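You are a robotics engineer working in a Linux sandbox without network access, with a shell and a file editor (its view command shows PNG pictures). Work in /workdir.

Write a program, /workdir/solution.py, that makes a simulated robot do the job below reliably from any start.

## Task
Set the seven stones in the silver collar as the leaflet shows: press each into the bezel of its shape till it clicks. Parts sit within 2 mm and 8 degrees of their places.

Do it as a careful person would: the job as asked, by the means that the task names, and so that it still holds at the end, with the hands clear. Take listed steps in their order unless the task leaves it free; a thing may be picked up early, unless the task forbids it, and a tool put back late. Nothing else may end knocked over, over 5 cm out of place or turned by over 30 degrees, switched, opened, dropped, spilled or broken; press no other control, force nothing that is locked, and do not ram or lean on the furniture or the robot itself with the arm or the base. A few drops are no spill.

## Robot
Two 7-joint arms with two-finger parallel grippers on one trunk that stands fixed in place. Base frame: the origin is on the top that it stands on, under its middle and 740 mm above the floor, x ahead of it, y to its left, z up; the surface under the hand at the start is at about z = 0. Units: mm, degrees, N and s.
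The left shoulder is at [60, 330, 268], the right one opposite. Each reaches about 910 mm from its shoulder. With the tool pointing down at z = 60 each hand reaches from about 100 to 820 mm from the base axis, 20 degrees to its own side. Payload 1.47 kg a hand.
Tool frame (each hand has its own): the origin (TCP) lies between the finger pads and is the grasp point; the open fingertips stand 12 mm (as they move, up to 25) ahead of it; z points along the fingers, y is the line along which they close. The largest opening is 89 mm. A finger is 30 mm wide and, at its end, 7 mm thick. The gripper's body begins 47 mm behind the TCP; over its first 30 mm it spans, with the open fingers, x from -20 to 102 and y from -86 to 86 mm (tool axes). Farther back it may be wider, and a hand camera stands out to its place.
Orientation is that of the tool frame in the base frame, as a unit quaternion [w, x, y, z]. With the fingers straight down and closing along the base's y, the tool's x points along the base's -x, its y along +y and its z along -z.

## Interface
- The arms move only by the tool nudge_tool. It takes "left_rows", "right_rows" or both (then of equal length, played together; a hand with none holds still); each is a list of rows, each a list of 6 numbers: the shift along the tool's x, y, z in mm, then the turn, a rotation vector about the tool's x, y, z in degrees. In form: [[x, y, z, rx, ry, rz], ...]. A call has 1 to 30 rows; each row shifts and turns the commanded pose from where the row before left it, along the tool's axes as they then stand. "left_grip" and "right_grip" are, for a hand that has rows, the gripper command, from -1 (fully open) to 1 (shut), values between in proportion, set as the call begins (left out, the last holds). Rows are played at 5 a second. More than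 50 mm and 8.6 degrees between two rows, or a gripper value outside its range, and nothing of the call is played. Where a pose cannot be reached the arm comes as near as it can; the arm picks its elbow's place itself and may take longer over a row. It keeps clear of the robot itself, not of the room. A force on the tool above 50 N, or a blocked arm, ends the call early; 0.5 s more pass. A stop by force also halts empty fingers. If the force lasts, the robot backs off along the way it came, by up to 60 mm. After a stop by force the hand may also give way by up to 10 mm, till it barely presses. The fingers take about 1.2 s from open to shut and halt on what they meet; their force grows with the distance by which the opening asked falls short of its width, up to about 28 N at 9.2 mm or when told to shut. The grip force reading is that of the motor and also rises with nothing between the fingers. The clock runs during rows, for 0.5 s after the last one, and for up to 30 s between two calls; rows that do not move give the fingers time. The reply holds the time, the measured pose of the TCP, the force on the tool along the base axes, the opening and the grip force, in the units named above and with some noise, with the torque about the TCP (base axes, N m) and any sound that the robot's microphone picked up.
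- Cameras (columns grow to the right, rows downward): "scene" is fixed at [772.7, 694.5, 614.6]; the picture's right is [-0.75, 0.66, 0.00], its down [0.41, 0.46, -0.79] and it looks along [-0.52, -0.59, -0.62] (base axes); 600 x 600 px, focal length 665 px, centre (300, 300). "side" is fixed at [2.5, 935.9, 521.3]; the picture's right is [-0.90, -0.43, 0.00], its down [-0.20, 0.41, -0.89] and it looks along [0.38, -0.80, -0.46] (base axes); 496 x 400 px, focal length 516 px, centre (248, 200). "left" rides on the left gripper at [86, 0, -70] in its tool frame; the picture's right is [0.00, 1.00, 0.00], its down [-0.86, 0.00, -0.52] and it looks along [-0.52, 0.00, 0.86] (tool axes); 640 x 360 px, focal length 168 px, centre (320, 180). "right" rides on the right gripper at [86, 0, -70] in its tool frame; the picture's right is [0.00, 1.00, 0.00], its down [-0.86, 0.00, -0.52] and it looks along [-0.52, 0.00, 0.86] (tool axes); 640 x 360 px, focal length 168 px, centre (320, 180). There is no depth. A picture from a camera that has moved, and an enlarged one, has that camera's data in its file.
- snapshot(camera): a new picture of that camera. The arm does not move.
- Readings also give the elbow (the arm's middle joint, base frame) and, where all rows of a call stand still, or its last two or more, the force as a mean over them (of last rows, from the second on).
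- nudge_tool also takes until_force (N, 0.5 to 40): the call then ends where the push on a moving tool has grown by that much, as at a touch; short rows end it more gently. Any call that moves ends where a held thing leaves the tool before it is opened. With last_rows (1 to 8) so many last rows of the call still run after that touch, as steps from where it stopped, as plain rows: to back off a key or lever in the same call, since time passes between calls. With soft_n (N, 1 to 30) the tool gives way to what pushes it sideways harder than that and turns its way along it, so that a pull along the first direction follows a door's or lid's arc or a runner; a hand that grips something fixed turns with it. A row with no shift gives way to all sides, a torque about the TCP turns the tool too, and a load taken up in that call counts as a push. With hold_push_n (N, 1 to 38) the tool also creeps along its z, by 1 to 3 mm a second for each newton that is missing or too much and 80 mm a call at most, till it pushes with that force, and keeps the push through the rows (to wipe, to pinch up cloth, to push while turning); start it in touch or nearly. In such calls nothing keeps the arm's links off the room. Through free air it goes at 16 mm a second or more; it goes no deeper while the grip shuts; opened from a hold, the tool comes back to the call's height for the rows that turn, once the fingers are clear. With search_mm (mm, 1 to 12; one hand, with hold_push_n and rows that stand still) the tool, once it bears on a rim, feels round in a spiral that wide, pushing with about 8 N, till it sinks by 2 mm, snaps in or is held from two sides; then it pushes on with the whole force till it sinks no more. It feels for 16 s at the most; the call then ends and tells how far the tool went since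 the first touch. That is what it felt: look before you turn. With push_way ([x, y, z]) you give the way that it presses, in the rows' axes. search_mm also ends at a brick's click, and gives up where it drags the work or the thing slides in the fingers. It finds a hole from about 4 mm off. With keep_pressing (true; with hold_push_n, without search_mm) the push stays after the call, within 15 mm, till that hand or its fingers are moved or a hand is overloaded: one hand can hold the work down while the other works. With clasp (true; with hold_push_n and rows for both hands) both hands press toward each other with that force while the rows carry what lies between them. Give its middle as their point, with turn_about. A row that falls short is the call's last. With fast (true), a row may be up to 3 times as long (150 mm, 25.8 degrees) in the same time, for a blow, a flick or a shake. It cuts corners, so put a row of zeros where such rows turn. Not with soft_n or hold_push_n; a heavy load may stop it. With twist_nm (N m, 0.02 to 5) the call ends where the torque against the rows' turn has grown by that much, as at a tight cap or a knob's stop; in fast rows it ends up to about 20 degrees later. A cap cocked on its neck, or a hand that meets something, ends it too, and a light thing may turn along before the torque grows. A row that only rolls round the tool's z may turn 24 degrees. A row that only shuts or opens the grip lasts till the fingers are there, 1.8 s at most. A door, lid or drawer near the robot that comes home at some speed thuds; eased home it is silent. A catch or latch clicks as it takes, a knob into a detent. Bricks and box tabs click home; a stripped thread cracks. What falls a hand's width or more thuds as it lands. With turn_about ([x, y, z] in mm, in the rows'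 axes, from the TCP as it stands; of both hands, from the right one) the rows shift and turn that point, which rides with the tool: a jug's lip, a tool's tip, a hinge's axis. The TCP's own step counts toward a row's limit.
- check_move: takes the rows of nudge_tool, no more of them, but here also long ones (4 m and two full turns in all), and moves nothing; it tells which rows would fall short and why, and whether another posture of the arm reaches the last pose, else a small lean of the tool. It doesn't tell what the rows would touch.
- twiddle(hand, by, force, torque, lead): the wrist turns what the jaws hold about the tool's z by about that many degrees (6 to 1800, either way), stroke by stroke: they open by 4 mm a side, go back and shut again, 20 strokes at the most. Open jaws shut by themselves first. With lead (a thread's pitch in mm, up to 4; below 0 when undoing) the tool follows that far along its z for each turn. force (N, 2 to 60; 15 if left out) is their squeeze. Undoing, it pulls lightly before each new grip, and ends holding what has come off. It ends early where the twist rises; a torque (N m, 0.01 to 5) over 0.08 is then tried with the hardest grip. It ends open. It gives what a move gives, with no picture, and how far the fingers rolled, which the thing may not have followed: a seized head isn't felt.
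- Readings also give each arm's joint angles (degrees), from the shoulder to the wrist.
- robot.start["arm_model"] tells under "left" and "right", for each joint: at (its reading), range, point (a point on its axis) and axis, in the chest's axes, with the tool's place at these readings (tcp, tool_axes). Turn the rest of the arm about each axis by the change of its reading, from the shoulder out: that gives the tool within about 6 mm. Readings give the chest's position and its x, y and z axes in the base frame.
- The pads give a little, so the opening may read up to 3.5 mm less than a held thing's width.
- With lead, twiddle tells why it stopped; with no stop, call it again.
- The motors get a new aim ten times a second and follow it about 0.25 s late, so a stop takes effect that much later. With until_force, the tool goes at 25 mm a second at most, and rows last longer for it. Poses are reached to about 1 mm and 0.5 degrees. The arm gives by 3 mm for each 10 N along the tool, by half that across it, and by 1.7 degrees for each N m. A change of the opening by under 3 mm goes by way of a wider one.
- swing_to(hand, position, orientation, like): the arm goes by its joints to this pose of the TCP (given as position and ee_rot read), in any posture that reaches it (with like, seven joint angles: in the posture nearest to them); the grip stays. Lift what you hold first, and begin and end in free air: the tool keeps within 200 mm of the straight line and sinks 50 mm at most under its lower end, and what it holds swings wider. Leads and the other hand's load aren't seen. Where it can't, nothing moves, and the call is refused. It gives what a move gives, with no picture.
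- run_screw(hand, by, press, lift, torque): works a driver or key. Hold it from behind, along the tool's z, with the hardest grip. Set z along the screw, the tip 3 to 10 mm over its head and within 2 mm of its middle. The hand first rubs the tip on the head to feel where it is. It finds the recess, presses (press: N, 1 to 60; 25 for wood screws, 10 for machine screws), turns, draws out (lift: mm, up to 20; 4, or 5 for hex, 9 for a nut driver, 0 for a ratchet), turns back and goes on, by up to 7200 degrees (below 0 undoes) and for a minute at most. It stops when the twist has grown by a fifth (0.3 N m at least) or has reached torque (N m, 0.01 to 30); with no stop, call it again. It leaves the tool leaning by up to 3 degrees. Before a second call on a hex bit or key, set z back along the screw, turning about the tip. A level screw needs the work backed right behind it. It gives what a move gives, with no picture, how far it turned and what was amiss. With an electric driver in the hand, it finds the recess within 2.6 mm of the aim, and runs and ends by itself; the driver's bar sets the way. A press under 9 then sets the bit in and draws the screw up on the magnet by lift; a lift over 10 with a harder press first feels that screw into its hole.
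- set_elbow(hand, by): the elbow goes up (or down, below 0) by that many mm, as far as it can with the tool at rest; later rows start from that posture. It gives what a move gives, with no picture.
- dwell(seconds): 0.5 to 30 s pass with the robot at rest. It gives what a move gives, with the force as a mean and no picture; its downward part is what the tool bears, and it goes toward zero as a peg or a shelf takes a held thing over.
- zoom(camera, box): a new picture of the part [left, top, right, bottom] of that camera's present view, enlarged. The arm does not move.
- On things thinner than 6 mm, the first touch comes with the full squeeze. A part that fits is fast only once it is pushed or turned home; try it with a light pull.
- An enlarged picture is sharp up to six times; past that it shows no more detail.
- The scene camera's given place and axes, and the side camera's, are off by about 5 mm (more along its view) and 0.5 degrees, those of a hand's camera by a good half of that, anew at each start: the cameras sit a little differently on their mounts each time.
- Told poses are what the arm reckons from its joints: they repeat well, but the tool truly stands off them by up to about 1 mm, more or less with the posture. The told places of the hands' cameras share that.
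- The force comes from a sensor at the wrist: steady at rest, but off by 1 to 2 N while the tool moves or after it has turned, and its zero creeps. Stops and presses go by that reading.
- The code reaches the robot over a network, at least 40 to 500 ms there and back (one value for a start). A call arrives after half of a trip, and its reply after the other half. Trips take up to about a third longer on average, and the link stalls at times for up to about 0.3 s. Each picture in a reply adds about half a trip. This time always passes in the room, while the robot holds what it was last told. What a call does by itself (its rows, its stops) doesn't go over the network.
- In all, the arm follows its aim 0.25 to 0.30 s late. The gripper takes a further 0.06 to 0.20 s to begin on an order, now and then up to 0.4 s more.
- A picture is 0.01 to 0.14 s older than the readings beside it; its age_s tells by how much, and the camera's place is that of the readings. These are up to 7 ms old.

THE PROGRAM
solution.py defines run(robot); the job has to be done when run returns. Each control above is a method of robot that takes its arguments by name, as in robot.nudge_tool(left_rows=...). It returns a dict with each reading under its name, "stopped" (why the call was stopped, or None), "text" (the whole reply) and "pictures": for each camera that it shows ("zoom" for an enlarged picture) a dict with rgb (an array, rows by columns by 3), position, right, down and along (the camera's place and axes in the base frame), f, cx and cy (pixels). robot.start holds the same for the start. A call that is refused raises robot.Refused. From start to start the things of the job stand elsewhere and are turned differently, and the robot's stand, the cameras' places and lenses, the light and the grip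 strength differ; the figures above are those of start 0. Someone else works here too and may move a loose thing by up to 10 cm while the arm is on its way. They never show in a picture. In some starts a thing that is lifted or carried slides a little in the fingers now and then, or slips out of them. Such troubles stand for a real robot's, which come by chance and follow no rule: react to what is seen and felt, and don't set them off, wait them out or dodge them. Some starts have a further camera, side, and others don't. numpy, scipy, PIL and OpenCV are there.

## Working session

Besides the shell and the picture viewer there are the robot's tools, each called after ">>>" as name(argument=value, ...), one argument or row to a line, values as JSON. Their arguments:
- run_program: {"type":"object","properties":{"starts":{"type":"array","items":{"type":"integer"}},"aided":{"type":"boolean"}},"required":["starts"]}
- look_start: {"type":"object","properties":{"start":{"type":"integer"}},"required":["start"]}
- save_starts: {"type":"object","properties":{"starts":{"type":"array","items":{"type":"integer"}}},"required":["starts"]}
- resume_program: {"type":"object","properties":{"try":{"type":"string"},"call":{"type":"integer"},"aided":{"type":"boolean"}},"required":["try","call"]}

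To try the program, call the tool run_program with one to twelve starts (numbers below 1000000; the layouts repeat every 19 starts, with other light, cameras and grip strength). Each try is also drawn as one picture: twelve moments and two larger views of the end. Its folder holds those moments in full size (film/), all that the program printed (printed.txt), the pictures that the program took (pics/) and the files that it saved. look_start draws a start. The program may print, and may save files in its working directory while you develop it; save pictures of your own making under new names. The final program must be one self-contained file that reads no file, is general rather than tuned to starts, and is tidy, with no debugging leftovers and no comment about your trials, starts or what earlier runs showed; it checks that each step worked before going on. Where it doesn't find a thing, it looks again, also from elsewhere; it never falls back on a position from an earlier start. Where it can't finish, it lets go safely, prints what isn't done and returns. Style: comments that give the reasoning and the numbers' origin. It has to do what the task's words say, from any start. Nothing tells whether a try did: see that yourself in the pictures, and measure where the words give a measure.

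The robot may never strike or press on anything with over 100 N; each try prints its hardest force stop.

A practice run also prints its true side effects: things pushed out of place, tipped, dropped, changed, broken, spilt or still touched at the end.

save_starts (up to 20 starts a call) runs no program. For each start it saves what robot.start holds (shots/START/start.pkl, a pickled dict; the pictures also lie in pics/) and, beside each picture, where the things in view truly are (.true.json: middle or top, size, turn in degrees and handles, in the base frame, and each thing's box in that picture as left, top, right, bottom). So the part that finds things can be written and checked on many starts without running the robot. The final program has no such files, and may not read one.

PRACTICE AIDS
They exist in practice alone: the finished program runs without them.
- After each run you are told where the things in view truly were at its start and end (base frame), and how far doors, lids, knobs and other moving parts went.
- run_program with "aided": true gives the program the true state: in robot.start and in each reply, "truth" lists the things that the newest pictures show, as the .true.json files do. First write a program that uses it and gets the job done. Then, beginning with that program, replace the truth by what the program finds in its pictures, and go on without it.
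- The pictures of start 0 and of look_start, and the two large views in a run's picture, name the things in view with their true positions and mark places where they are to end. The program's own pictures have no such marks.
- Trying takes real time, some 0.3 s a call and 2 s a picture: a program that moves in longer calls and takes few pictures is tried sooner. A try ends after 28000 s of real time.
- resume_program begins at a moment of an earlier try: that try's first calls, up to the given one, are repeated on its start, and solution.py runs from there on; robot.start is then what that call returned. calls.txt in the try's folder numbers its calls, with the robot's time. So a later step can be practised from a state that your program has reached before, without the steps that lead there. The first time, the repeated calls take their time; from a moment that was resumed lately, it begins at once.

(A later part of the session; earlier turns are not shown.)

>>> run_program(
  starts=[2000,2001,2002,2003,2004,2005,2006,2007,2008,2009,2010,2011],
)

```text
start 2000: the program ran to its end; ended at 483 s after 379 calls; force stops 0; side effects: none; picture: runs/033_start2000/film.png
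truly, at the start (base frame, mm): teardrop stone middle [166.0, -27.0, 6.0], turned -24.0 degrees; oval stone middle [490.0, 323.0, 11.0], turned 104.0 degrees; oval stone middle [461.0, -137.0, 6.0], turned -130.0 degrees; square stone middle [150.0, 217.0, 6.0], turned 100.0 degrees; square stone middle [337.0, -127.0, 11.0], turned -33.0 degrees; round stone middle [372.0, 447.0, 6.0], turned -143.0 degrees; round stone middle [361.0, 315.0, 9.0], turned 130.0 degrees; beige stone mat middle [336.0, -173.0, 3.0], turned -87.0 degrees; leaflet middle [630.0, -36.0, 133.0], turned -89.0 degrees; beige stone mat middle [446.0, 310.0, 3.0], turned -119.0 degrees; silver collar middle [363.0, 70.0, 25.0], turned -90.0 degrees
truly, at the end (base frame, mm): teardrop stone middle [297.0, 71.0, 31.0], turned -91.0 degrees; oval stone middle [312.0, 112.0, 31.0], turned 90.0 degrees; oval stone middle [310.0, 30.0, 31.0], turned -90.0 degrees; square stone middle [340.0, 138.0, 31.0], turned 90.0 degrees; square stone middle [338.0, 4.0, 31.0], turned -1.0 degrees; round stone middle [372.0, 147.0, 31.0], turned 142.0 degrees; round stone middle [370.0, -6.0, 31.0], turned 117.0 degrees
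All seven stones are set.

start 2001: the program ran to its end; ended at 478 s after 380 calls; force stops 0; side effects: none; picture: runs/033_start2001/film.png
truly, at the start (base frame, mm): teardrop stone middle [316.0, -231.0, 11.0], turned 132.0 degrees; oval stone middle [169.0, 54.0, 6.0], turned 155.0 degrees; oval stone middle [139.0, -146.0, 6.0], turned -40.0 degrees; square stone middle [453.0, 218.0, 6.0], turned -53.0 degrees; square stone middle [412.0, -350.0, 6.0], turned 17.0 degrees; round stone middle [202.0, 133.0, 6.0], turned 13.0 degrees; round stone middle [446.0, 271.0, 6.0], turned 93.0 degrees; silver collar middle [363.0, 20.0, 25.0], turned -90.0 degrees; leaflet middle [612.0, 54.0, 133.0], turned -84.0 degrees; beige stone mat middle [359.0, -206.0, 3.0], turned -93.0 degrees; beige stone mat middle [340.0, 255.0, 3.0], turned -90.0 degrees
truly, at the end (base frame, mm): teardrop stone middle [297.0, 21.0, 31.0], turned -91.0 degrees; oval stone middle [312.0, 62.0, 31.0], turned -91.0 degrees; oval stone middle [310.0, -20.0, 31.0], turned -91.0 degrees; square stone middle [340.0, 88.0, 31.0], turned -1.0 degrees; square stone middle [338.0, -46.0, 31.0], turned 89.0 degrees; round stone middle [370.0, -56.0, 31.0], turned 29.0 degrees; round stone middle [372.0, 96.0, 31.0], turned 78.0 degrees
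Trying again: the teardrop stone is no longer in the fingers.
All seven stones are set.

start 2002: the program ran to its end; ended at 532 s after 429 calls; force stops 0; side effects: none; picture: runs/033_start2002/film.png
truly, at the start (base frame, mm): teardrop stone middle [491.0, -361.0, 6.0], turned 42.0 degrees; oval stone middle [385.0, 205.0, 6.0], turned -149.0 degrees; oval stone middle [171.0, -229.0, 6.0], turned 18.0 degrees; square stone middle [157.0, 236.0, 10.0], turned 169.0 degrees; square stone middle [159.0, -45.0, 6.0], turned 161.0 degrees; round stone middle [218.0, 30.0, 6.0], turned -72.0 degrees; round stone middle [428.0, 278.0, 6.0], turned 30.0 degrees; leaflet middle [597.0, -107.0, 133.0], turned -88.0 degrees; silver collar middle [363.0, -30.0, 25.0], turned -90.0 degrees; beige stone mat middle [340.0, -265.0, 3.0], turned -90.0 degrees; beige stone mat middle [236.0, 188.0, 3.0], turned -86.0 degrees
truly, at the end (base frame, mm): teardrop stone middle [297.0, -28.0, 31.0], turned -93.0 degrees; oval stone middle [311.0, 12.0, 31.0], turned -91.0 degrees; oval stone middle [309.0, -70.0, 31.0], turned -93.0 degrees; square stone middle [340.0, 38.0, 31.0], turned 179.0 degrees; square stone middle [336.0, -96.0, 31.0], turned 88.0 degrees; round stone middle [372.0, 46.0, 31.0], turned -58.0 degrees; round stone middle [368.0, -107.0, 31.0], turned -2.0 degrees
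Trying again: the teardrop stone is no longer in the fingers.
Trying again: the teardrop stone is not where it was expected.
Trying again: the round stone is no longer in the fingers.
Trying again: the round stone is not where it was expected.
All seven stones are set.

start 2003: the program ran to its end; ended at 669 s after 437 calls; force stops 1, the hardest at 50 N; side effects: none; picture: runs/033_start2003/film.png
truly, at the start (base frame, mm): teardrop stone middle [254.0, 222.0, 6.0], turned 141.0 degrees; oval stone middle [335.0, 312.0, 11.0], turned -164.0 degrees; oval stone middle [456.0, -154.0, 6.0], turned 90.0 degrees; square stone middle [179.0, 163.0, 6.0], turned 74.0 degrees; square stone middle [381.0, -73.0, 6.0], turned 172.0 degrees; round stone middle [453.0, 310.0, 11.0], turned 137.0 degrees; round stone middle [437.0, 263.0, 11.0], turned 114.0 degrees; beige stone mat middle [340.0, -165.0, 3.0], turned -90.0 degrees; leaflet middle [592.0, -20.0, 133.0], turned -90.0 degrees; silver collar middle [363.0, 70.0, 25.0], turned -90.0 degrees; beige stone mat middle [383.0, 300.0, 3.0], turned -113.0 degrees
truly, at the end (base frame, mm): teardrop stone middle [297.0, 70.0, 31.0], turned -89.0 degrees; oval stone middle [311.0, 111.0, 31.0], turned -90.0 degrees; oval stone middle [311.0, 29.0, 31.0], turned -87.0 degrees; square stone middle [339.0, 137.0, 31.0], turned 90.0 degrees; square stone middle [339.0, 3.0, 31.0], turned 89.0 degrees; round stone middle [370.0, 146.0, 31.0], turned 137.0 degrees; round stone middle [371.0, -6.0, 31.0], turned 85.0 degrees; beige stone mat middle [383.0, 300.0, 3.0], turned -113.0 degrees
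Trying again: the oval stone no longer lies as it was measured.
Trying again: the oval stone is not where it was expected.
Trying again: the square stone is no longer in the fingers.
All seven stones are set.

start 2004: the program ran to its end; ended at 545 s after 366 calls; force stops 0; side effects: none; picture: runs/033_start2004/film.png
truly, at the start (base frame, mm): teardrop stone middle [149.0, -181.0, 11.0], turned -20.0 degrees; oval stone middle [351.0, 301.0, 9.0], turned -84.0 degrees; oval stone middle [361.0, -335.0, 6.0], turned 147.0 degrees; square stone middle [359.0, 204.0, 11.0], turned -107.0 degrees; square stone middle [326.0, -201.0, 6.0], turned -89.0 degrees; round stone middle [151.0, 131.0, 6.0], turned 135.0 degrees; round stone middle [410.0, 188.0, 6.0], turned 47.0 degrees; leaflet middle [572.0, 5.0, 133.0], turned -91.0 degrees; silver collar middle [313.0, -30.0, 25.0], turned -90.0 degrees; beige stone mat middle [295.0, 222.0, 3.0], turned -90.0 degrees; beige stone mat middle [202.0, -244.0, 3.0], turned -96.0 degrees; green stock tub middle [631.0, 370.0, 35.0], turned -90.0 degrees
truly, at the end (base frame, mm): teardrop stone middle [247.0, -29.0, 31.0], turned -89.0 degrees; oval stone middle [261.0, 11.0, 31.0], turned -91.0 degrees; oval stone middle [261.0, -70.0, 31.0], turned 88.0 degrees; square stone middle [289.0, 37.0, 31.0], turned -90.0 degrees; square stone middle [288.0, -97.0, 31.0], turned -90.0 degrees; round stone middle [320.0, -106.0, 31.0], turned 164.0 degrees; round stone middle [321.0, 46.0, 31.0], turned 62.0 degrees
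All seven stones are set.

start 2005: the program ran to its end; ended at 510 s after 408 calls; force stops 0; side effects: none; picture: runs/033_start2005/film.png
truly, at the start (base frame, mm): teardrop stone middle [425.0, -260.0, 6.0], turned 144.0 degrees; oval stone middle [164.0, 344.0, 11.0], turned 98.0 degrees; oval stone middle [427.0, -88.0, 6.0], turned 37.0 degrees; square stone middle [240.0, 235.0, 11.0], turned -83.0 degrees; square stone middle [257.0, -217.0, 11.0], turned -102.0 degrees; round stone middle [371.0, 370.0, 6.0], turned -92.0 degrees; round stone middle [454.0, 223.0, 6.0], turned 175.0 degrees; silver collar middle [363.0, 70.0, 25.0], turned -90.0 degrees; beige stone mat middle [296.0, -149.0, 3.0], turned -80.0 degrees; leaflet middle [621.0, 100.0, 133.0], turned -89.0 degrees; beige stone mat middle [246.0, 296.0, 3.0], turned -77.0 degrees
truly, at the end (base frame, mm): teardrop stone middle [297.0, 71.0, 31.0], turned -89.0 degrees; oval stone middle [311.0, 112.0, 31.0], turned 91.0 degrees; oval stone middle [311.0, 30.0, 31.0], turned 91.0 degrees; square stone middle [338.0, 4.0, 31.0], turned -90.0 degrees; square stone middle [339.0, 138.0, 31.0], turned -90.0 degrees; round stone middle [370.0, -6.0, 31.0], turned -136.0 degrees; round stone middle [370.0, 147.0, 31.0], turned -96.0 degrees; beige stone mat middle [246.0, 296.0, 3.0], turned -77.0 degrees
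All seven stones are set.

start 2006: the program ran to its end; ended at 470 s after 403 calls; force stops 0; side effects: none; picture: runs/033_start2006/film.png
truly, at the start (base frame, mm): teardrop stone middle [260.0, -199.0, 10.0], turned -37.0 degrees; oval stone middle [387.0, 501.0, 6.0], turned 79.0 degrees; oval stone middle [402.0, -175.0, 6.0], turned -82.0 degrees; square stone middle [312.0, 306.0, 11.0], turned 101.0 degrees; square stone middle [162.0, 13.0, 6.0], turned -102.0 degrees; round stone middle [456.0, 291.0, 6.0], turned 65.0 degrees; round stone middle [228.0, 140.0, 6.0], turned -112.0 degrees; silver collar middle [363.0, 120.0, 25.0], turned -90.0 degrees; leaflet middle [603.0, 133.0, 133.0], turned -92.0 degrees; beige stone mat middle [274.0, -117.0, 3.0], turned -77.0 degrees; beige stone mat middle [341.0, 370.0, 3.0], turned -86.0 degrees
truly, at the end (base frame, mm): teardrop stone middle [297.0, 121.0, 31.0], turned -90.0 degrees; oval stone middle [311.0, 161.0, 31.0], turned 90.0 degrees; oval stone middle [311.0, 80.0, 31.0], turned -91.0 degrees; square stone middle [339.0, 187.0, 31.0], turned 90.0 degrees; square stone middle [339.0, 53.0, 31.0], turned -91.0 degrees; round stone middle [371.0, 197.0, 31.0], turned 110.0 degrees; round stone middle [370.0, 44.0, 31.0], turned -111.0 degrees; beige stone mat middle [341.0, 370.0, 3.0], turned -86.0 degrees
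Trying again: the round stone is no longer in the fingers.
Trying again: the round stone is not where it was expected.
All seven stones are set.

start 2007: the program ran to its end; ended at 662 s after 440 calls; force stops 0; side effects: none; picture: runs/033_start2007/film.png
truly, at the start (base frame, mm): teardrop stone middle [445.0, -158.0, 6.0], turned 164.0 degrees; oval stone middle [281.0, 216.0, 11.0], turned -59.0 degrees; oval stone middle [394.0, -246.0, 10.0], turned 111.0 degrees; square stone middle [236.0, 412.0, 6.0], turned -84.0 degrees; square stone middle [203.0, 43.0, 6.0], turned 24.0 degrees; round stone middle [246.0, 338.0, 11.0], turned -152.0 degrees; round stone middle [422.0, 276.0, 6.0], turned -121.0 degrees; leaflet middle [612.0, 90.0, 133.0], turned -89.0 degrees; silver collar middle [363.0, 70.0, 25.0], turned -90.0 degrees; beige stone mat middle [300.0, 283.0, 3.0], turned -98.0 degrees; beige stone mat middle [305.0, -207.0, 3.0], turned -63.0 degrees; green stock tub middle [681.0, 470.0, 35.0], turned -90.0 degrees
truly, at the end (base frame, mm): teardrop stone middle [297.0, 71.0, 31.0], turned -92.0 degrees; oval stone middle [311.0, 112.0, 31.0], turned 89.0 degrees; oval stone middle [311.0, 30.0, 31.0], turned 89.0 degrees; square stone middle [338.0, 4.0, 31.0], turned 179.0 degrees; square stone middle [340.0, 138.0, 31.0], turned 0.0 degrees; round stone middle [370.0, -6.0, 31.0], turned 164.0 degrees; round stone middle [372.0, 147.0, 31.0], turned -106.0 degrees; beige stone mat middle [300.0, 283.0, 3.0], turned -98.0 degrees
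All seven stones are set.

start 2008: the program ran to its end; ended at 606 s after 360 calls; force stops 0; side effects: none; picture: runs/033_start2008/film.png
truly, at the start (base frame, mm): teardrop stone middle [192.0, 60.0, 6.0], turned 94.0 degrees; oval stone middle [379.0, 354.0, 6.0], turned -107.0 degrees; oval stone middle [332.0, -334.0, 10.0], turned -43.0 degrees; square stone middle [302.0, 394.0, 6.0], turned 110.0 degrees; square stone middle [562.0, -252.0, 6.0], turned 58.0 degrees; round stone middle [392.0, 277.0, 11.0], turned -70.0 degrees; round stone middle [449.0, 345.0, 6.0], turned -81.0 degrees; silver collar middle [363.0, 20.0, 25.0], turned -90.0 degrees; leaflet middle [612.0, 39.0, 133.0], turned -87.0 degrees; beige stone mat middle [337.0, 240.0, 3.0], turned -97.0 degrees; beige stone mat middle [356.0, -254.0, 3.0], turned -82.0 degrees
truly, at the end (base frame, mm): teardrop stone middle [297.0, 20.0, 31.0], turned -90.0 degrees; oval stone middle [311.0, 61.0, 31.0], turned -90.0 degrees; oval stone middle [311.0, -21.0, 31.0], turned -92.0 degrees; square stone middle [339.0, 87.0, 31.0], turned 90.0 degrees; square stone middle [339.0, -47.0, 31.0], turned 89.0 degrees; round stone middle [370.0, -56.0, 31.0], turned -99.0 degrees; round stone middle [371.0, 96.0, 31.0], turned -140.0 degrees
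Trying again: the oval stone is no longer in the fingers.
All seven stones are set.

start 2009: the program ran to its end; ended at 571 s after 476 calls; force stops 0; side effects: none; picture: runs/033_start2009/film.png
truly, at the start (base frame, mm): teardrop stone middle [290.0, -275.0, 11.0], turned 88.0 degrees; oval stone middle [200.0, 190.0, 11.0], turned -163.0 degrees; oval stone middle [230.0, -366.0, 10.0], turned 179.0 degrees; square stone middle [125.0, 188.0, 10.0], turned 175.0 degrees; square stone middle [277.0, -376.0, 11.0], turned -103.0 degrees; round stone middle [316.0, 210.0, 6.0], turned 131.0 degrees; round stone middle [124.0, 106.0, 11.0], turned 132.0 degrees; leaflet middle [580.0, -68.0, 133.0], turned -92.0 degrees; silver collar middle [313.0, -80.0, 25.0], turned -90.0 degrees; green stock tub middle [631.0, 320.0, 35.0], turned -90.0 degrees
truly, at the end (base frame, mm): teardrop stone middle [247.0, -79.0, 31.0], turned -92.0 degrees; oval stone middle [262.0, -38.0, 31.0], turned -91.0 degrees; oval stone middle [260.0, -120.0, 31.0], turned -90.0 degrees; square stone middle [290.0, -12.0, 31.0], turned 179.0 degrees; square stone middle [288.0, -146.0, 31.0], turned -91.0 degrees; round stone middle [322.0, -4.0, 31.0], turned 101.0 degrees; round stone middle [319.0, -156.0, 31.0], turned 162.0 degrees; beige stone mat middle [319.0, -357.0, 3.0], turned -117.0 degrees
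All seven stones are set.

start 2010: the program ran to its end; ended at 590 s after 391 calls; force stops 0; side effects: none; picture: runs/033_start2010/film.png
truly, at the start (base frame, mm): teardrop stone middle [405.0, -235.0, 6.0], turned 45.0 degrees; oval stone middle [216.0, 213.0, 6.0], turned 86.0 degrees; oval stone middle [208.0, -61.0, 6.0], turned -11.0 degrees; square stone middle [482.0, 202.0, 6.0], turned 115.0 degrees; square stone middle [287.0, -277.0, 10.0], turned 57.0 degrees; round stone middle [206.0, 173.0, 6.0], turned -97.0 degrees; round stone middle [424.0, 236.0, 11.0], turned -165.0 degrees; silver collar middle [363.0, -30.0, 25.0], turned -90.0 degrees; leaflet middle [623.0, -9.0, 133.0], turned -92.0 degrees; beige stone mat middle [363.0, 231.0, 3.0], turned -109.0 degrees; beige stone mat middle [214.0, -259.0, 3.0], turned -106.0 degrees
truly, at the end (base frame, mm): teardrop stone middle [297.0, -31.0, 31.0], turned -91.0 degrees; oval stone middle [311.0, 10.0, 31.0], turned 91.0 degrees; oval stone middle [311.0, -71.0, 31.0], turned -91.0 degrees; square stone middle [338.0, 37.0, 31.0], turned 0.0 degrees; square stone middle [339.0, -97.0, 31.0], turned 90.0 degrees; round stone middle [371.0, -107.0, 31.0], turned -98.0 degrees; round stone middle [370.0, 46.0, 31.0], turned 150.0 degrees
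All seven stones are set.

start 2011: the program ran to its end; ended at 455 s after 360 calls; force stops 0; side effects: none; picture: runs/033_start2011/film.png
truly, at the start (base frame, mm): teardrop stone middle [315.0, -80.0, 10.0], turned -156.0 degrees; oval stone middle [381.0, 344.0, 11.0], turned -74.0 degrees; oval stone middle [445.0, -181.0, 6.0], turned -166.0 degrees; square stone middle [500.0, 342.0, 6.0], turned -94.0 degrees; square stone middle [295.0, -221.0, 11.0], turned 56.0 degrees; round stone middle [338.0, 396.0, 11.0], turned -8.0 degrees; round stone middle [161.0, 272.0, 6.0], turned 65.0 degrees; silver collar middle [363.0, 70.0, 25.0], turned -90.0 degrees; leaflet middle [607.0, 62.0, 133.0], turned -96.0 degrees; beige stone mat middle [310.0, -157.0, 3.0], turned -82.0 degrees; beige stone mat middle [344.0, 328.0, 3.0], turned -89.0 degrees
truly, at the end (base frame, mm): teardrop stone middle [297.0, 71.0, 31.0], turned -92.0 degrees; oval stone middle [311.0, 111.0, 31.0], turned -89.0 degrees; oval stone middle [311.0, 30.0, 31.0], turned 90.0 degrees; square stone middle [339.0, 137.0, 31.0], turned 180.0 degrees; square stone middle [339.0, 3.0, 31.0], turned 89.0 degrees; round stone middle [371.0, 147.0, 31.0], turned -23.0 degrees; round stone middle [370.0, -6.0, 31.0], turned 51.0 degrees; beige stone mat middle [344.0, 328.0, 3.0], turned -89.0 degrees
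All seven stones are set.
```

```bash
cd /workdir/runs/033_start2003; ls; grep -n -i "stop\|force" calls.txt | head -40 | cut -c1-260; wc -l calls.txt
```

```text
calls.txt
film
film.png
pics
printed.txt
solution.py
437 calls.txt
```

View /workdir/runs/033_start2003/film.png

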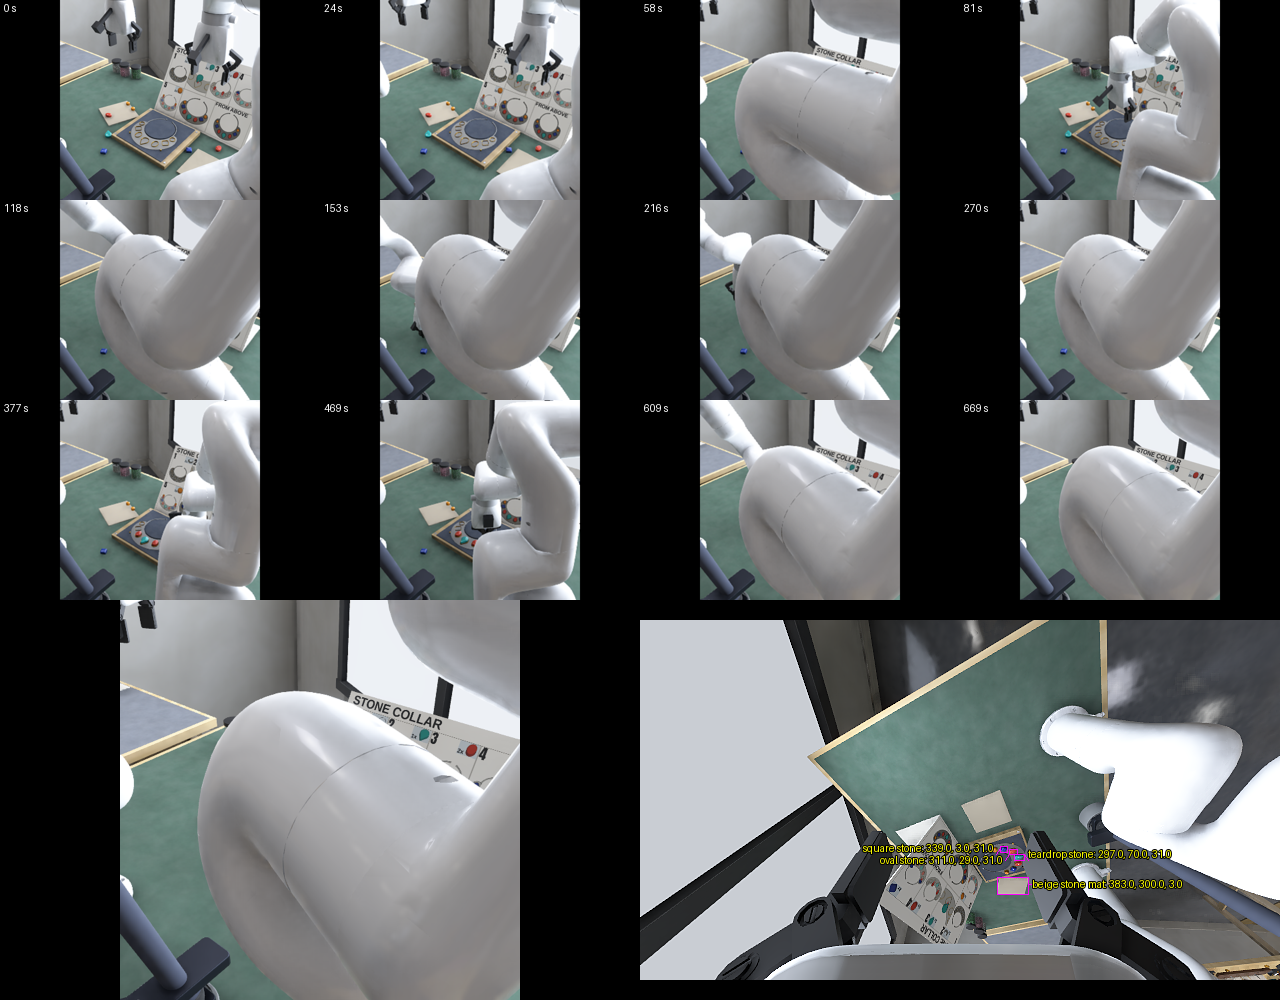

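```bash
cd /workdir/runs/033_start2003; head -30 calls.txt | cut -c1-200; cat printed.txt; cat /workdir/src/hooks.py; cat /workdir/dev/build.sh
```

```text
1 1.4 s swing_to
2 2.9 s swing_to
3 4.2 s swing_to
4 6.3 s nudge_tool
5 8.5 s nudge_tool
6 10.6 s nudge_tool
7 12.5 s nudge_tool
8 13.8 s swing_to
9 15.6 s nudge_tool
10 17.5 s nudge_tool
11 18.8 s swing_to
12 20.7 s nudge_tool
13 21.9 s swing_to
14 23.8 s nudge_tool
15 24.2 s zoom
16 25.9 s swing_to
17 27.4 s swing_to
18 28.7 s swing_to
19 30.7 s nudge_tool
20 32.0 s swing_to
21 33.5 s swing_to
22 34.9 s swing_to
23 36.3 s swing_to
24 38.4 s nudge_tool
25 40.4 s nudge_tool
26 42.5 s nudge_tool
27 44.4 s nudge_tool
28 46.2 s nudge_tool
29 48.2 s nudge_tool
30 50.1 s nudge_tool
Trying again: the oval stone no longer lies as it was measured.
Trying again: the oval stone is not where it was expected.
Trying again: the square stone is no longer in the fingers.
All seven stones are set.


# ======== development hooks
import pickle as _pk, time as _time, traceback as _tb, os as _os
np.set_printoptions(precision=2, suppress=True, linewidth=200)
_LOG = open('log.txt', 'w'); _S = {'truth': {}, 't': 0, 'n': 0, 'rec': [], 'data': []}
def log(*a): print(f"[{_S['n']} {_S['t']:.0f}s]", *a, file=_LOG, flush=True)
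def _strip(r):
    r = dict(r); r['pictures'] = {c: dict(p, rgb=cv2.imencode('.png', np.asarray(p['rgb']))[1]) for c, p in r.get('pictures', {}).items()}
    return r
class _Rec:
    def __init__(s, robot):
        s._r = robot; s.start = dict(robot.start)
        if 'left' not in s.start['pictures'] or 'right' not in s.start['pictures']: s.start['pictures'] = {c: robot.snapshot(camera=c)['pictures'][c] for c in ('left', 'right')}
        s.Refused = robot.Refused; _S['rec'].append(('start', {}, _strip(s.start))); _S['truth'] = s.start.get('truth') or []; _S['truth0'] = _S['truth']
    def __getattr__(s, name):
        def call(**k):
            _S['n'] += 1
            try: r = getattr(s._r, name)(**k)
            except s.Refused as e:
                log('REFUSED', name, e); _S['rec'].append((name, k, str(e))); raise
            _S['rec'].append((name, k, _strip(r))); _S['t'] = r.get('time', _S['t'])
            if r.get('pictures'): _S['truth'] = r.get('truth') or []
            if name == 'check_move':
                if 'fall short' in r['text']: log('  check:', r['text'][:200])
            elif name != 'zoom':
                h = 'left' if 'left_rows' in k or k.get('hand') == 'left' else 'right'
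                ex = {a[:5]: (b.split('): ')[-1][:48] if isinstance(b, str) else b) for a, b in r.items() if not (a.startswith(('left_', 'right_', 'stopped ')) or a in ('text', 'truth', 'pictures', 'time', 'chest position', 'chest axes') or 'allow' in a) and b is not None}
                log('   .', name[:5], h[0], len(k.get(h + '_rows', [])), {a: round(b, 2) for a, b in k.items() if isinstance(b, (int, float))} or '', r[h + '_position'], 'F', r[h + '_ft_force'], 'w', r[h + '_grip_width'], 'q', [round(x) for x in r[h + '_joint angles']], ex or '')
            elif r.get('heard'): log('heard', r['heard'])
            return r
        return call
def _true(name, p=None, key='truth'):
    c = [t for t in _S[key] if name in t['name']]
    return min(c, key=lambda t: 0 if p is None else norm(np.array(t['centre']) - p)) if c else None
def _cmp(kind, T):
    c = place(T, [-5 if kind == 'teardrop' else 0, 0, 6.3]); t = _true(kind, c)
    s = f'{kind} {c} yaw {bearing(T[:, 0]):.1f} tilt {tilt_of(T):.1f}'
    if t: s += f" | err {c - t['centre']} dyaw {0 if kind == 'round' else wrap(bearing(T[:, 0]) - t['yaw'] - (45 if kind == 'square' else 90), SYMMETRY[kind]):.1f} truetilt {t['tilt']}"
    return s
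_vi = View.__init__
def _vinit(s, picture, *a):
    _vi(s, picture, *a); s.n = _S['n']; s.args = a; s.rgb = picture['rgb']
View.__init__ = _vinit
def _wrap(owner, name, after):
    g = globals() if owner is None else None
    f = g[name] if g else getattr(owner, name, None)
    if f is None: return
    def w(*a, **k):
        t0 = _time.process_time()
        try: r = f(*a, **k)
        except Setback as e:
            log('SETBACK in', name, e); raise
        _S['cpu'] = round(_time.process_time() - t0, 1); after(r, *a, **k); return r
    if g: g[name] = w
    else: setattr(owner, name, w)
_wrap(None, 'best_match', lambda r, *a: log('  match', r[0][:3, 3], round(bearing(r[0][:, 0]), 1), round(r[1], 2), 'cpu', _S['cpu']))
def _lf(r, *a):
    t = _true('leaflet', key='truth0')
    if t and r is not None: log('leaflet err', place(r, [96.5, 0, 133]) - t['centre'], round(wrap(bearing(r[:, 0]) - 90 - t['yaw']), 1))
_wrap(None, 'find_leaflet', _lf)
_wrap(None, 'fit_edges', lambda r, v, b, t, s, re, st: log('  gold' if st is gold_edge else '    edges', r[0][:9 if st is gold_edge else 6], round(r[1], 2)))
def _ms(r, views, kind, near, site, *a):
    log('STONE', _cmp(kind, r) if r is not None else (kind, near, None), 'cpu', _S['cpu'])
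    i, j = site.cells(near)
    _S['data'].append(dict(views=[(v.n, v.args, np.packbits(v.hidden)) for v in views], kind=kind, near=near.copy(), truth=_true(kind, near), collar=site.collar, leaflet=site.leaflet, filled=[SEATS.index(s) for s in site.filled], result=r))
_wrap(None, 'measure_stone', _ms)
def _ns(r, site, *a, **k):
    out = []
    for s in site.stones:
        t = _true(s.kind, s.middle) ; out.append(f"{s.kind[:2]}({s.middle[0]:.0f},{s.middle[1]:.0f}) w{s.weight:.0f}" + (f" e{norm(s.middle - t['centre']):.0f}" if t else ''))
    log('stones', len(out), ', '.join(out))
_wrap(Site, 'note_stones', _ns)
_wrap(Job, 'calibrate', lambda r, job, arm: log('calib', r, arm.side, job.site.collar[:3, 3], round(bearing(job.site.collar[:, 0]), 2), step_between(np.eye(4), arm.mount)))
def _g(g): return f"hold {step_between(DOWN, g.hold)} w {g.width} open {g.opening} tooltilt {180 - tilt_of(g.tool):.0f}"
_wrap(None, 'plan_setting', lambda r, k, p, arm, s: log('PLAN set', arm.side, r and (_g(r[0]), SEATS.index(r[1]), 'roll', round(arm.to_terms(r[0].tool)[3])), 'cpu', _S['cpu']))
_wrap(None, 'plan_laying', lambda r, k, p, arm, s: log('PLAN lay', arm.side, r and (_g(r[0]), arm.to_terms(r[0].tool), arm.to_terms(r[1])), 'cpu', _S['cpu']))
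def _fe(r, v, b, t, s, re, st): _S['share'] = round(r[1], 2)
_wrap(None, 'fit_edges', _fe)
def _rs(r, view, kind, pose, **k):
    log('RECHECK', None if r is None else (step_between(inv(_S["tool"]) @ pose, inv(_S["tool"]) @ r)[5].round(1), _S["tool"][:3, :3].T @ (r - pose)[:3, 3], _cmp(kind, r)), _S['share'])
    _S['data'].append(dict(views=[(view.n, view.args, np.packbits(view.hidden))], kind=kind, pose=pose, result=r, tool=_S["tool"], truth=_true(kind, pose[:3, 3])))
_wrap(None, 'recheck_stone', _rs)
_wrap(Job, 'press_home', lambda r, job, stone, pose, seat: log('SET', seat.kind, SEATS.index(seat)))
_wrap(Job, 'line_up', lambda r, job, seat: log('goal', r[:3, 3]))
_wrap(Job, 'advance', lambda *a: None)
_wrap(Job, 'inspect', lambda r, job: log('inspect', r))
_wrap(Arm, 'look', lambda r, arm, p: _S.update(tool=arm.pose))
#MORE
_run = run
def run(robot):
    t0 = _time.time()
    try: _run(_Rec(robot))
    except Exception: log('CRASH', _tb.format_exc()); print('CRASH')
    log('end real', round(_time.time() - t0), 'cpu', round(_time.process_time()))
    _pk.dump((_S['rec'], _S['data']), open('rec.pkl', 'wb'))
cd /workdir; cat src/[1-9]_*.py | grep -v "#DBG" > solution.py
[ "$1" = final ] || cat src/hooks.py >> solution.py
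python3 -m py_compile solution.py
python3 dev/lint.py
```

```bash
cd /workdir; cat src/3_arm.py
```

```text
# ---------------------------------------------------------------- the workplace

@dataclass(eq=False)
class Stone:
    """A loose stone: where it was last seen, how well, and how often it was tried there."""
    kind: str
    middle: np.ndarray
    weight: float = np.inf
    tries: int = 0


class Site:
    """What stands where, and a map of heights over the table with a cell for each mm."""
    CORNER, CELLS = np.array([-200, -1000]), (1300, 2000)

    def __init__(self, collar, leaflet, shoulders):
        self.collar = self.board = collar       # the collar has a little play on its board
        self.leaflet, self.shoulders = leaflet, shoulders
        self.filled, self.stones = [], []
        self.misses = []        # the tool's poses in the grasps that failed since a stone last came up
        self.mats = np.zeros(self.CELLS, np.float32)
        self.heights = None
        self.redraw()

    def free_seats(self, kind):
        return [seat for seat in SEATS if seat.kind == kind and seat not in self.filled]

    def seat_under(self, kind, pose):
        """The free seat in or on which a stone lies, if any."""
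        for seat in self.free_seats(kind):
            if norm((self.collar @ seat.pose - pose)[:2, 3]) < 8:
                return seat
        return None

    def set_stones(self):
        return [place(self.collar, seat.stone) for seat in self.filled]

    def in_reach(self, point):
        return point[0] > -30 and min(norm(point[:2] - shoulder) for shoulder in self.shoulders) < 900

    def on_board(self, point, margin):
        local = place(inv(self.board), point)[:2]
        return bool(np.all((local > BOARD.min(0) - margin) & (local < BOARD.max(0) + margin)))

    def board_block(self):
        return place(self.board, np.vstack([at_height(BOARD, -FLOOR), at_height(BOARD, 0)]))

    def cells(self, points):
        index = np.round(np.asarray(points)[..., :2] - self.CORNER).astype(int)
        index = np.clip(index, 0, np.array(self.CELLS) - 1)
        return index[..., 0], index[..., 1]

    def note_stones(self, views, near=None):
        """Bring the list of loose stones up to date, everywhere or only around a point."""
        fresh = []
        for kind, middle, weight in sorted((found for view in views for found in spot_stones(view, self)),
                                           key=lambda found: -found[2]):
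            if near is not None and norm(middle - near) > 170:      # farther off, the view is too flat
                continue
            # Two stones are never closer than a round one is wide.
            same = [stone for stone in fresh + self.stones if stone.kind == kind and norm(stone.middle - middle) < 17]
            stone = same[0] if same else Stone(kind, middle)
            if stone not in fresh:
                stone.middle, stone.weight = middle, weight
                fresh.append(stone)
        unseen = [stone for stone in self.stones if stone not in fresh]
        # Only close by does unseen mean gone; on the table, the board may be hiding it.
        self.stones = fresh + [stone for stone in unseen if near is None
                               or norm(stone.middle - near) > (120 if self.on_board(stone.middle, 0) else 70)
                               or not any(view.shows(stone.middle) for view in views)]

    def note_mats(self, views, stone):
        """Tell mat from bare table around a stone, and fill in what the stone hides."""
        span = np.arange(-45, 46)
        points = lattice(span, span, [MAT_TOP / 2]) + np.r_[np.round(stone.middle[:2]), 0]
        mat = table = 0
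        for view in views:
            own = cv2.dilate(view.stone_mask(stone.kind).astype(np.uint8), None,
                             iterations=int(2 * view.scale_at(stone.middle)) + 1) > 0
            pixels = view.project(points)
            mat = mat + np.nan_to_num(view.read(view.likeness(PAPER, .12) * ~own, pixels))
            table = table + np.nan_to_num(view.read(view.likeness(TABLE, .12) * ~own, pixels))
        lead = (mat - table).reshape(len(span), -1)
        lead = cv2.GaussianBlur(lead, (0, 0), 1) + .1 * cv2.GaussianBlur(lead, (0, 0), 7)
        self.mats[self.cells(points)] = MAT_TOP * (lead.ravel() > 0)

    def redraw(self, without=None):
        """Draw the height map anew, leaving out the stone that is being handled."""
        plate = np.minimum(PLATE, [DISC_MIDDLE[0] + 2, np.inf])
        shapes = [(place(self.board, at_height(outline, 0)), top) for outline, top in (
            (BOARD, BOARD_TOP), (plate, FLOOR), (DISC_MIDDLE + (DISC_RADIUS + 6) * NORMALS, DISC_TOP),
            (PINS[0], FLOOR + RIM), (PINS[1], FLOOR + RIM))]
        shapes += [(place(self.collar, seat.wall), FLOOR + RIM) for seat in SEATS]
        shapes += [(place(self.collar, seat.stone), FLOOR + TOP) for seat in self.filled]
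        shapes += [(stone.middle[:2] + (np.ptp(OUTLINE[stone.kind][:, 0]) / 2 + 3) * NORMALS, stone.middle[2] + 10)
                   for stone in self.stones if stone is not without]
        self.heights = self.mats.copy()
        for points, top in sorted(shapes, key=lambda shape: shape[1]):
            corners = np.stack(self.cells(points)[::-1], 1).astype(np.int32)
            cv2.fillConvexPoly(self.heights, cv2.convexHull(corners), float(top))

    def headroom(self, points):
        """The least height of these points over what lies beneath them."""
        return (points[:, 2] - self.heights[self.cells(points)]).min()

    def ground_around(self, body):
        """The heights around each of a body's points; edges in the map may be 3 off."""
        return np.array([self.heights[self.cells(body[:, :2] + 3 * way)] for way in NORMALS[::6]])

    def misfit_to_ground(self, body):
        """How far a body surely floats over, or is sunk in, the ground."""
        ground = self.ground_around(body)
        floating, sunk = (body[:, 2] - ground.max(0)).min(), (ground.min(0) - body[:, 2]).max()
        seats = place(self.collar, [seat.pose[:3, 3] for seat in SEATS])
        in_bezel = norm(seats - body.mean(0), axis=1).min() < 16    # the map has the bezels solid
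        return max(floating, sunk - RIM * in_bezel, 0)

    def height_over_ground(self, body):
        """The height of a body's lowest point over the level that it seems to rest on; 0 if none."""
        gap = min(body[:, 2].min() - np.unique(self.ground_around(body)), key=abs)
        return gap if abs(gap) < 3.5 else 0

    def leaflet_gap(self, points):
        x, y, z = place(inv(self.leaflet), points).T
        before = (z * LEAFLET_RUN - x * LEAFLET_TOP) / np.hypot(LEAFLET_RUN, LEAFLET_TOP)
        section = np.max([before, -x, x - LEAFLET_DEPTH, z - LEAFLET_TOP, 0 * x], 0)
        return np.hypot(section, np.maximum(abs(y) - LEAFLET_HALF, 0)).min()

    def clear_of_robot(self, points):
        """Whether the points keep off the arms' columns and the post between them."""
        low = points[points[:, 2] < 330]
        # A column is 48 in radius on a flange of 63; the robot itself lets only the fingertips come near.
        girth = np.interp(low[:, 2], [9, 11, 25, 60], [65, 54, 54, 88])
        columns = [(shoulder, girth) for shoulder in self.shoulders] + [(0, 50)]
        return all(np.all(norm(low[:, :2] - axis, axis=1) > radius) for axis, radius in columns)


# ---------------------------------------------------------------- the arms

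STILL = [[0.0] * 6]


class Link:
    """The robot's controls, and a count of what its microphone has heard.

    A stone snaps into its bezel, and pops if it comes loose again.
    """

    def __init__(self, robot):
        self.robot = robot
        self.snaps = self.pops = 0

    def call(self, control, **arguments):
        try:
            reply = getattr(self.robot, control)(**arguments)
        except self.robot.Refused as refusal:
            raise Setback(f"the robot refused: {refusal}") from refusal
        heard = str(reply.get("heard", ""))
        self.snaps += heard.count("snap") + heard.count("click")
        self.pops += heard.count("pop")
        return reply

    @property
    def clicked(self):
        return self.snaps > self.pops

    def count_anew(self):
        self.snaps = self.pops = 0


class Arm:
    """One arm: its readings, its camera, and paths that keep off the things on the table.

    Paths are straight in the arm's own terms (reach, swing about the shoulder, height,
    roll of the camera away from outward, two tilts). So the hand goes round the arm's
    column, and the wrist never rolls through its stop, which lies toward the shoulder.
    """

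    def __init__(self, link, side):
        start = link.robot.start
        self.call, self.side, self.reply = link.call, side, start
        self.grasp = None
        model = start["arm_model"][side]
        chest = np.eye(4)
        chest[:3] = np.c_[np.transpose(start["chest axes"]), start["chest position"]]
        self.zero, self.limits = np.array(model["at"]), np.array(model["range"])
        self.points, self.axes = place(chest, model["point"]), np.array(model["axis"]) @ chest[:3, :3].T
        self.zero_tool = np.eye(4)
        self.zero_tool = inv(self.links(self.joints)[2]) @ self.pose    # so that the model gives the present pose
        self.shoulder = self.points[0, :2]
        self.roll_sign = -np.sign(self.axes[6] @ self.zero_tool[:3, 2])
        self.berth = 0      # how far it may swing out of the other arm's way
        self.lens = View(start["pictures"][side])
        # The camera's told place on the tool, and the correction that calibration finds for it.
        self.camera, self.mount = inv(self.pose) @ self.lens.pose, np.eye(4)
        self.table_tint = self.find_table_tint(self.lens)

    @staticmethod
    def find_table_tint(view):
        """The table is the greenest large surface below the hand."""
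        pixels = view.project(lattice(np.arange(100, 600, 10), np.arange(-420, 420, 10), [0]))
        tints = np.stack([view.read(view.tint[..., c], pixels) for c in range(3)], 1)
        tints = tints[np.isfinite(tints[:, 0])]
        paleness = tints[:, 0] + tints[:, 1]
        return np.median(tints[paleness < np.percentile(paleness, 10) + .12], 0)

    def note_room(self, view):
        """The arm swings outward only over more table: past its edge there may be a wall."""
        beside = lattice(np.arange(100, 500, 10), [self.shoulder[1] + 180 * np.sign(self.shoulder[1])], [0])
        if np.mean(view.read(view.likeness(TABLE), view.project(beside)) > .4) > .3:
            self.berth = 25

    # Readings

    @property
    def pose(self):
        w, x, y, z = self.reply[self.side + "_ee_rot"]
        return frame(self.reply[self.side + "_position"], Rotation.from_quat([x, y, z, w]).as_rotvec(degrees=True))

    @property
    def joints(self):
        return np.array(self.reply[self.side + "_joint angles"], float)

    @property
    def opening(self):
        return self.reply[self.side + "_grip_width"]

    @property
    def holding(self):
        return self.grasp is not None and self.opening > TOP - 2     # no stone is thinner than it is high

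    def look(self, points):
        """A new picture, enlarged to hold these points; it is sharp up to six times."""
        size = np.array(self.lens.hidden.shape[::-1])
        pixels = np.clip(self.lens.pixels(place(inv(self.pose @ self.camera @ self.mount), points)), 0, size)
        half = size / 2 * np.clip((np.ptp(pixels, axis=0) / size).max(), 1 / 6, .9)
        middle = np.clip((pixels.min(0) + pixels.max(0)) / 2, half, size - half)
        reply = self.call("zoom", camera=self.side, box=np.r_[middle - half, middle + half].round(2).tolist())
        view = View(reply["pictures"]["zoom"], self.table_tint, self.mount)
        view.hidden = view.cover([place(self.pose, block) for block in finger_blocks(self.opening)])
        return view

    # Planning

    def to_terms(self, pose):
        out = pose[:2, 3] - self.shoulder
        local = level(0, 0, 0, -bearing(out)) @ pose
        tilt = turn_onto([0, 0, -1], local[:3, 2])
        return np.r_[norm(out), bearing(out), pose[2, 3], bearing((frame(turn=-tilt) @ local)[:, 0]), tilt[:2]]

    def from_terms(self, terms):
        reach, swing, z, roll, *tilt = terms
        return level(*self.shoulder, 0, swing) @ frame((reach, 0, z), (*tilt, 0)) @ level(0, 0, 0, roll) @ DOWN

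    def aloft(self, reach=280, swing=0, roll=90):
        """A pose far above all that stands on the table, by default the one to rest in.

        The angles count away from the other arm, the swing from the arm's berth.
        """
        side = np.sign(self.shoulder[1])
        return self.from_terms([reach, side * (self.berth + swing), 420, side * roll, 0, 0])

    @staticmethod
    def easy_lean(reach):
        """Upright, the elbow is folded at a reach of 235 and straight at 700; beyond, the hand leans."""
        return .235 * max(260 - reach, 0) - min(.28 * max(reach - 680, 0), 50)

    def strain(self, pose):
        """How awkward a pose is, in degrees of lean or their worth; infinite if out of the question."""
        reach, _, _, roll, *tilt = self.to_terms(pose)
        if abs(roll) > 150 or norm(tilt) > 64:
            return np.inf
        return norm(np.subtract(tilt, [0, self.easy_lean(reach)])) + (roll / 30) ** 2

    def links(self, joints):
        """The joints' points and axes and the tool's pose at these angles."""
        moved, points, axes = np.eye(4), [], []
        for point, axis, angle in zip(self.points, self.axes, joints - self.zero):
            points.append(place(moved, point))
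            axes.append(moved[:3, :3] @ axis)
            joint = frame(turn=axis * angle)
            joint[:3, 3] = point - joint[:3, :3] @ point
            moved = moved @ joint
        return np.array(points), np.array(axes), moved @ self.zero_tool

    def best_twist(self, joints):
        """With no twist of the upper arm the elbow is on top; where there may be a wall, it is tipped
        inward. That takes opposite twists for an upper arm that leans back and one that leans ahead."""
        return 0 if self.berth else np.interp(joints[1], [-10, 60], [25, -10])

    def posture(self, pose, joints):
        """The angles near these that give the pose, tending to the best twist; None if near a stop."""
        for _ in range(12):
            points, axes, tool = self.links(joints)
            turn = cv2.Rodrigues(pose[:3, :3] @ tool[:3, :3].T)[0].ravel()
            miss = np.r_[(pose[:3, 3] - tool[:3, 3]) / 200, turn]     # 200 mm weigh as one radian
            if norm(miss) < .005:
                break
            slope = np.vstack([np.cross(axes, tool[:3, 3] - points).T / 200, axes.T])
            back = slope.T @ inv(slope @ slope.T + 1e-3 * np.eye(6))
            relax = .1 * np.radians(self.best_twist(joints) - joints) * [0, 0, 1, 0, 0, 0, 0]
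            change = back @ miss + relax - back @ slope @ relax
            joints = joints + np.degrees(change) * min(1, .4 / abs(change).max())
        else:
            return None
        return joints if np.all((joints > self.limits[:, 0] + 6) & (joints < self.limits[:, 1] - 6)) else None

    def spine(self, joints):
        """Points along the forearm and the wrist. The elbow's housing stands out 55 along its axis."""
        points, axes, tool = self.links(joints)
        forearm = [np.linspace(points[3] + out * axes[3], points[4], 10) for out in (-55, 55)]
        return np.vstack([*forearm, np.linspace(place(tool, [0, 0, -247]), points[6], 3)])

    def follow(self, poses, joints, site, hand, headroom):
        """The angles after going through these poses; None if the arm can't, or the hand's points touch."""
        for pose in poses:
            points = place(pose, hand)
            if site.leaflet_gap(points) < 8 or site.headroom(points) < headroom or not site.clear_of_robot(points):
                return None
        for pose in poses:
            joints = self.posture(pose, joints)
            if joints is None or site.leaflet_gap(self.spine(joints)) < 75:     # the links are up to 60 in radius
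                return None
        return joints

    def easy_joints(self, terms):
        """The angles at this swing and roll with the elbow up and the hand upright at mid reach."""
        return np.array([terms[1] * np.sign(self.axes[0, 2]), -10, 0, 143, 0, 47, terms[3] * self.roll_sign])

    def can_hold(self, pose, site, hand, headroom):
        """A quick test of one pose, come to from an easy upright one."""
        terms = self.to_terms(pose)
        easy = np.r_[380, terms[1], 150, terms[3], 0, 0]
        joints = self.easy_joints(terms)
        halfway = self.posture(self.from_terms((easy + terms) / 2), joints)
        return self.follow([pose], joints if halfway is None else halfway, site, hand, headroom) is not None

    def stretch(self, corners):
        """Poses along straight lines between terms, well within a row (50 mm, 8.6 degrees) of each other."""
        poses = []
        for a, b in zip(corners, corners[1:]):
            coarse = [self.from_terms(terms) for terms in np.linspace(a, b, 7)]
            steps = np.array([step_between(p, q) for p, q in zip(coarse, coarse[1:])])
            pace = 25 if self.grasp else 40
            count = 6 * max(norm(steps[:, :3], axis=1).max() / pace, norm(steps[:, 3:], axis=1).max() / 8)
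            poses += [self.from_terms(terms) for terms in np.linspace(a, b, int(count) + 2)[1:]]
        return poses

    def route(self, start, goal, joints, site, hand):
        """A clear path and the angles at its end, or None: direct, else drawn in and then also higher."""
        a, b = self.to_terms(start), self.to_terms(goal)
        ways = [[]]
        for z in (0, 150, 340):
            near_a, near_b = (np.r_[290, end[1], max(end[2], z), end[3], 0, 0] for end in (a, b))
            over_a, over_b = (np.r_[end[:2], max(end[2] + 30, z), end[3:]] for end in (a, b))
            ways += [[over_a, over_b], [near_a], [near_b], [near_a, near_b]]
        for way in ways:
            poses = self.stretch([a, *way, b])
            end = self.follow(poses, joints, site, hand, 4)
            if end is not None:
                return poses, end
        return None

    def rows_for(self, poses):
        """Rows count from the measured pose, so that the arm's steady lag of about 1 drops out of short moves."""
        return [step_between(a, b).tolist() for a, b in zip([self.pose] + poses, poses)]

    def confirms(self, poses):
        """Whether the robot itself finds all these poses in reach."""
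        picks = np.unique(np.linspace(0, len(poses) - 1, 30).round().astype(int))
        with suppress(Setback):
            reply = self.call("check_move", **{self.side + "_rows": self.rows_for([poses[i] for i in picks])})
            return "fall short" not in reply["text"]
        return False

    # Moving

    def nudge(self, rows, opening=None, **options):
        """Play rows. Returns whether they were played to the end."""
        if opening is not None:
            options[self.side + "_grip"] = float(np.clip(1 - 2 * opening / OPEN, -1, 1))
        self.reply = self.call("nudge_tool", **{self.side + "_rows": rows}, **options)
        if "leant on" in self.reply["text"]:
            raise Setback(f"the {self.side} arm touched something")
        if self.grasp and not self.holding:
            raise Setback(f"the {self.grasp.kind} stone is no longer in the fingers")
        return not self.reply["stopped"]

    def distance_to(self, pose):
        return norm(self.pose[:3, 3] - pose[:3, 3])

    def travel(self, poses, opening=None):
        for first in range(0, len(poses), 29):
            part = poses[first:first + 29]
            if not self.nudge(self.rows_for(part) + STILL, opening) or self.distance_to(part[-1]) > 10:
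                raise Setback(f"the {self.side} arm did not get there ({self.reply['stopped'] or 'out of reach'})")

    def line(self, goal, pace=20):
        step = step_between(self.pose, goal)
        count = int(max(norm(step[:3]) / pace, norm(step[3:]) / 6)) + 1
        return [self.pose @ frame(step[:3] * i / count, step[3:] * i / count) for i in range(1, count + 1)]

    def feel_to(self, goal):
        """Go slowly, ending at a touch (5 N is clear of the sensor's noise). Returns whether it got about there."""
        return self.nudge(self.rows_for(self.line(goal, 3.5)) + STILL, until_force=5) or self.distance_to(goal) < 2

    def press(self, force, **options):
        self.nudge(STILL * 8, hold_push_n=force, **options)

    def let_go(self):
        """Open just enough to be free of the stone: there may be other stones close by."""
        self.grasp = None
        self.nudge(STILL, self.opening + RELEASE)

    def rise(self, z=80):
        if self.pose[2, 3] < z - 3:
            self.travel(self.line(withdrawn(self.pose, z - self.pose[2, 3])))

    def take_posture(self, joints):
        with suppress(Setback):
            self.reply = self.call("swing_to", hand=self.side, position=self.reply[self.side + "_position"],
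                                   orientation=self.reply[self.side + "_ee_rot"], like=joints.tolist())

    def straighten(self):
        """As the hand rolls, the upper arm twists and the elbow sags aside. Mend that, in
        steps of 15 degrees: the joints go straight there, so the hand sways, by up to 3."""
        for _ in range(5):
            joints = self.joints
            change = np.clip(self.best_twist(joints) - joints[2], -15, 15)
            for _ in range(6):
                joints = self.posture(self.pose, np.r_[joints[:2], self.joints[2] + change, joints[3:]])
                if joints is None:
                    return
            gain = norm(self.spine(joints) - self.spine(self.joints), axis=1).max()
            if abs(change) < 6 or gain < (20 if self.berth else 8):     # a posture is met to about 3 degrees
                return
            self.take_posture(joints)

    def untwist(self):
        """Take the easy posture again; only for a hand that is aloft."""
        self.take_posture(self.easy_joints(self.to_terms(self.pose)))

    def cruise(self, poses, opening):
        """Travel in stages, shorter ones where there may be a wall, and straighten the elbow after each."""
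        for part in np.array_split(poses, len(poses) // (10 if self.berth else 5) + 1):
            self.travel(list(part), opening)
            self.straighten()

    def soar(self, goal):
        """Go to a pose aloft while the room is still unknown: elbow up, then straight up."""
        self.straighten()
        start = self.to_terms(self.pose)
        start[3] = self.roll_sign * self.joints[6] + wrap(start[3] - self.roll_sign * self.joints[6])
        above = np.r_[start[:2], max(start[2], 360), start[3:]]
        self.cruise(self.stretch([start, above, self.to_terms(goal)]), OPEN)

    def go(self, goal, site, opening=OPEN):
        """Go there by a clear path. Returns False, with the hand unmoved, if there is none."""
        self.straighten()
        hand = self.grasp.points() if self.grasp else hand_points(opening)
        found = self.route(self.pose, goal, self.joints, site, hand)
        if found is None or not self.confirms(found[0]):
            return False
        self.cruise(found[0], None if self.grasp else opening)
        return True

    def must_go(self, goal, site, opening=OPEN):
        if not self.go(goal, site, opening):
            raise Setback(f"the {self.side} arm finds no clear path")
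```

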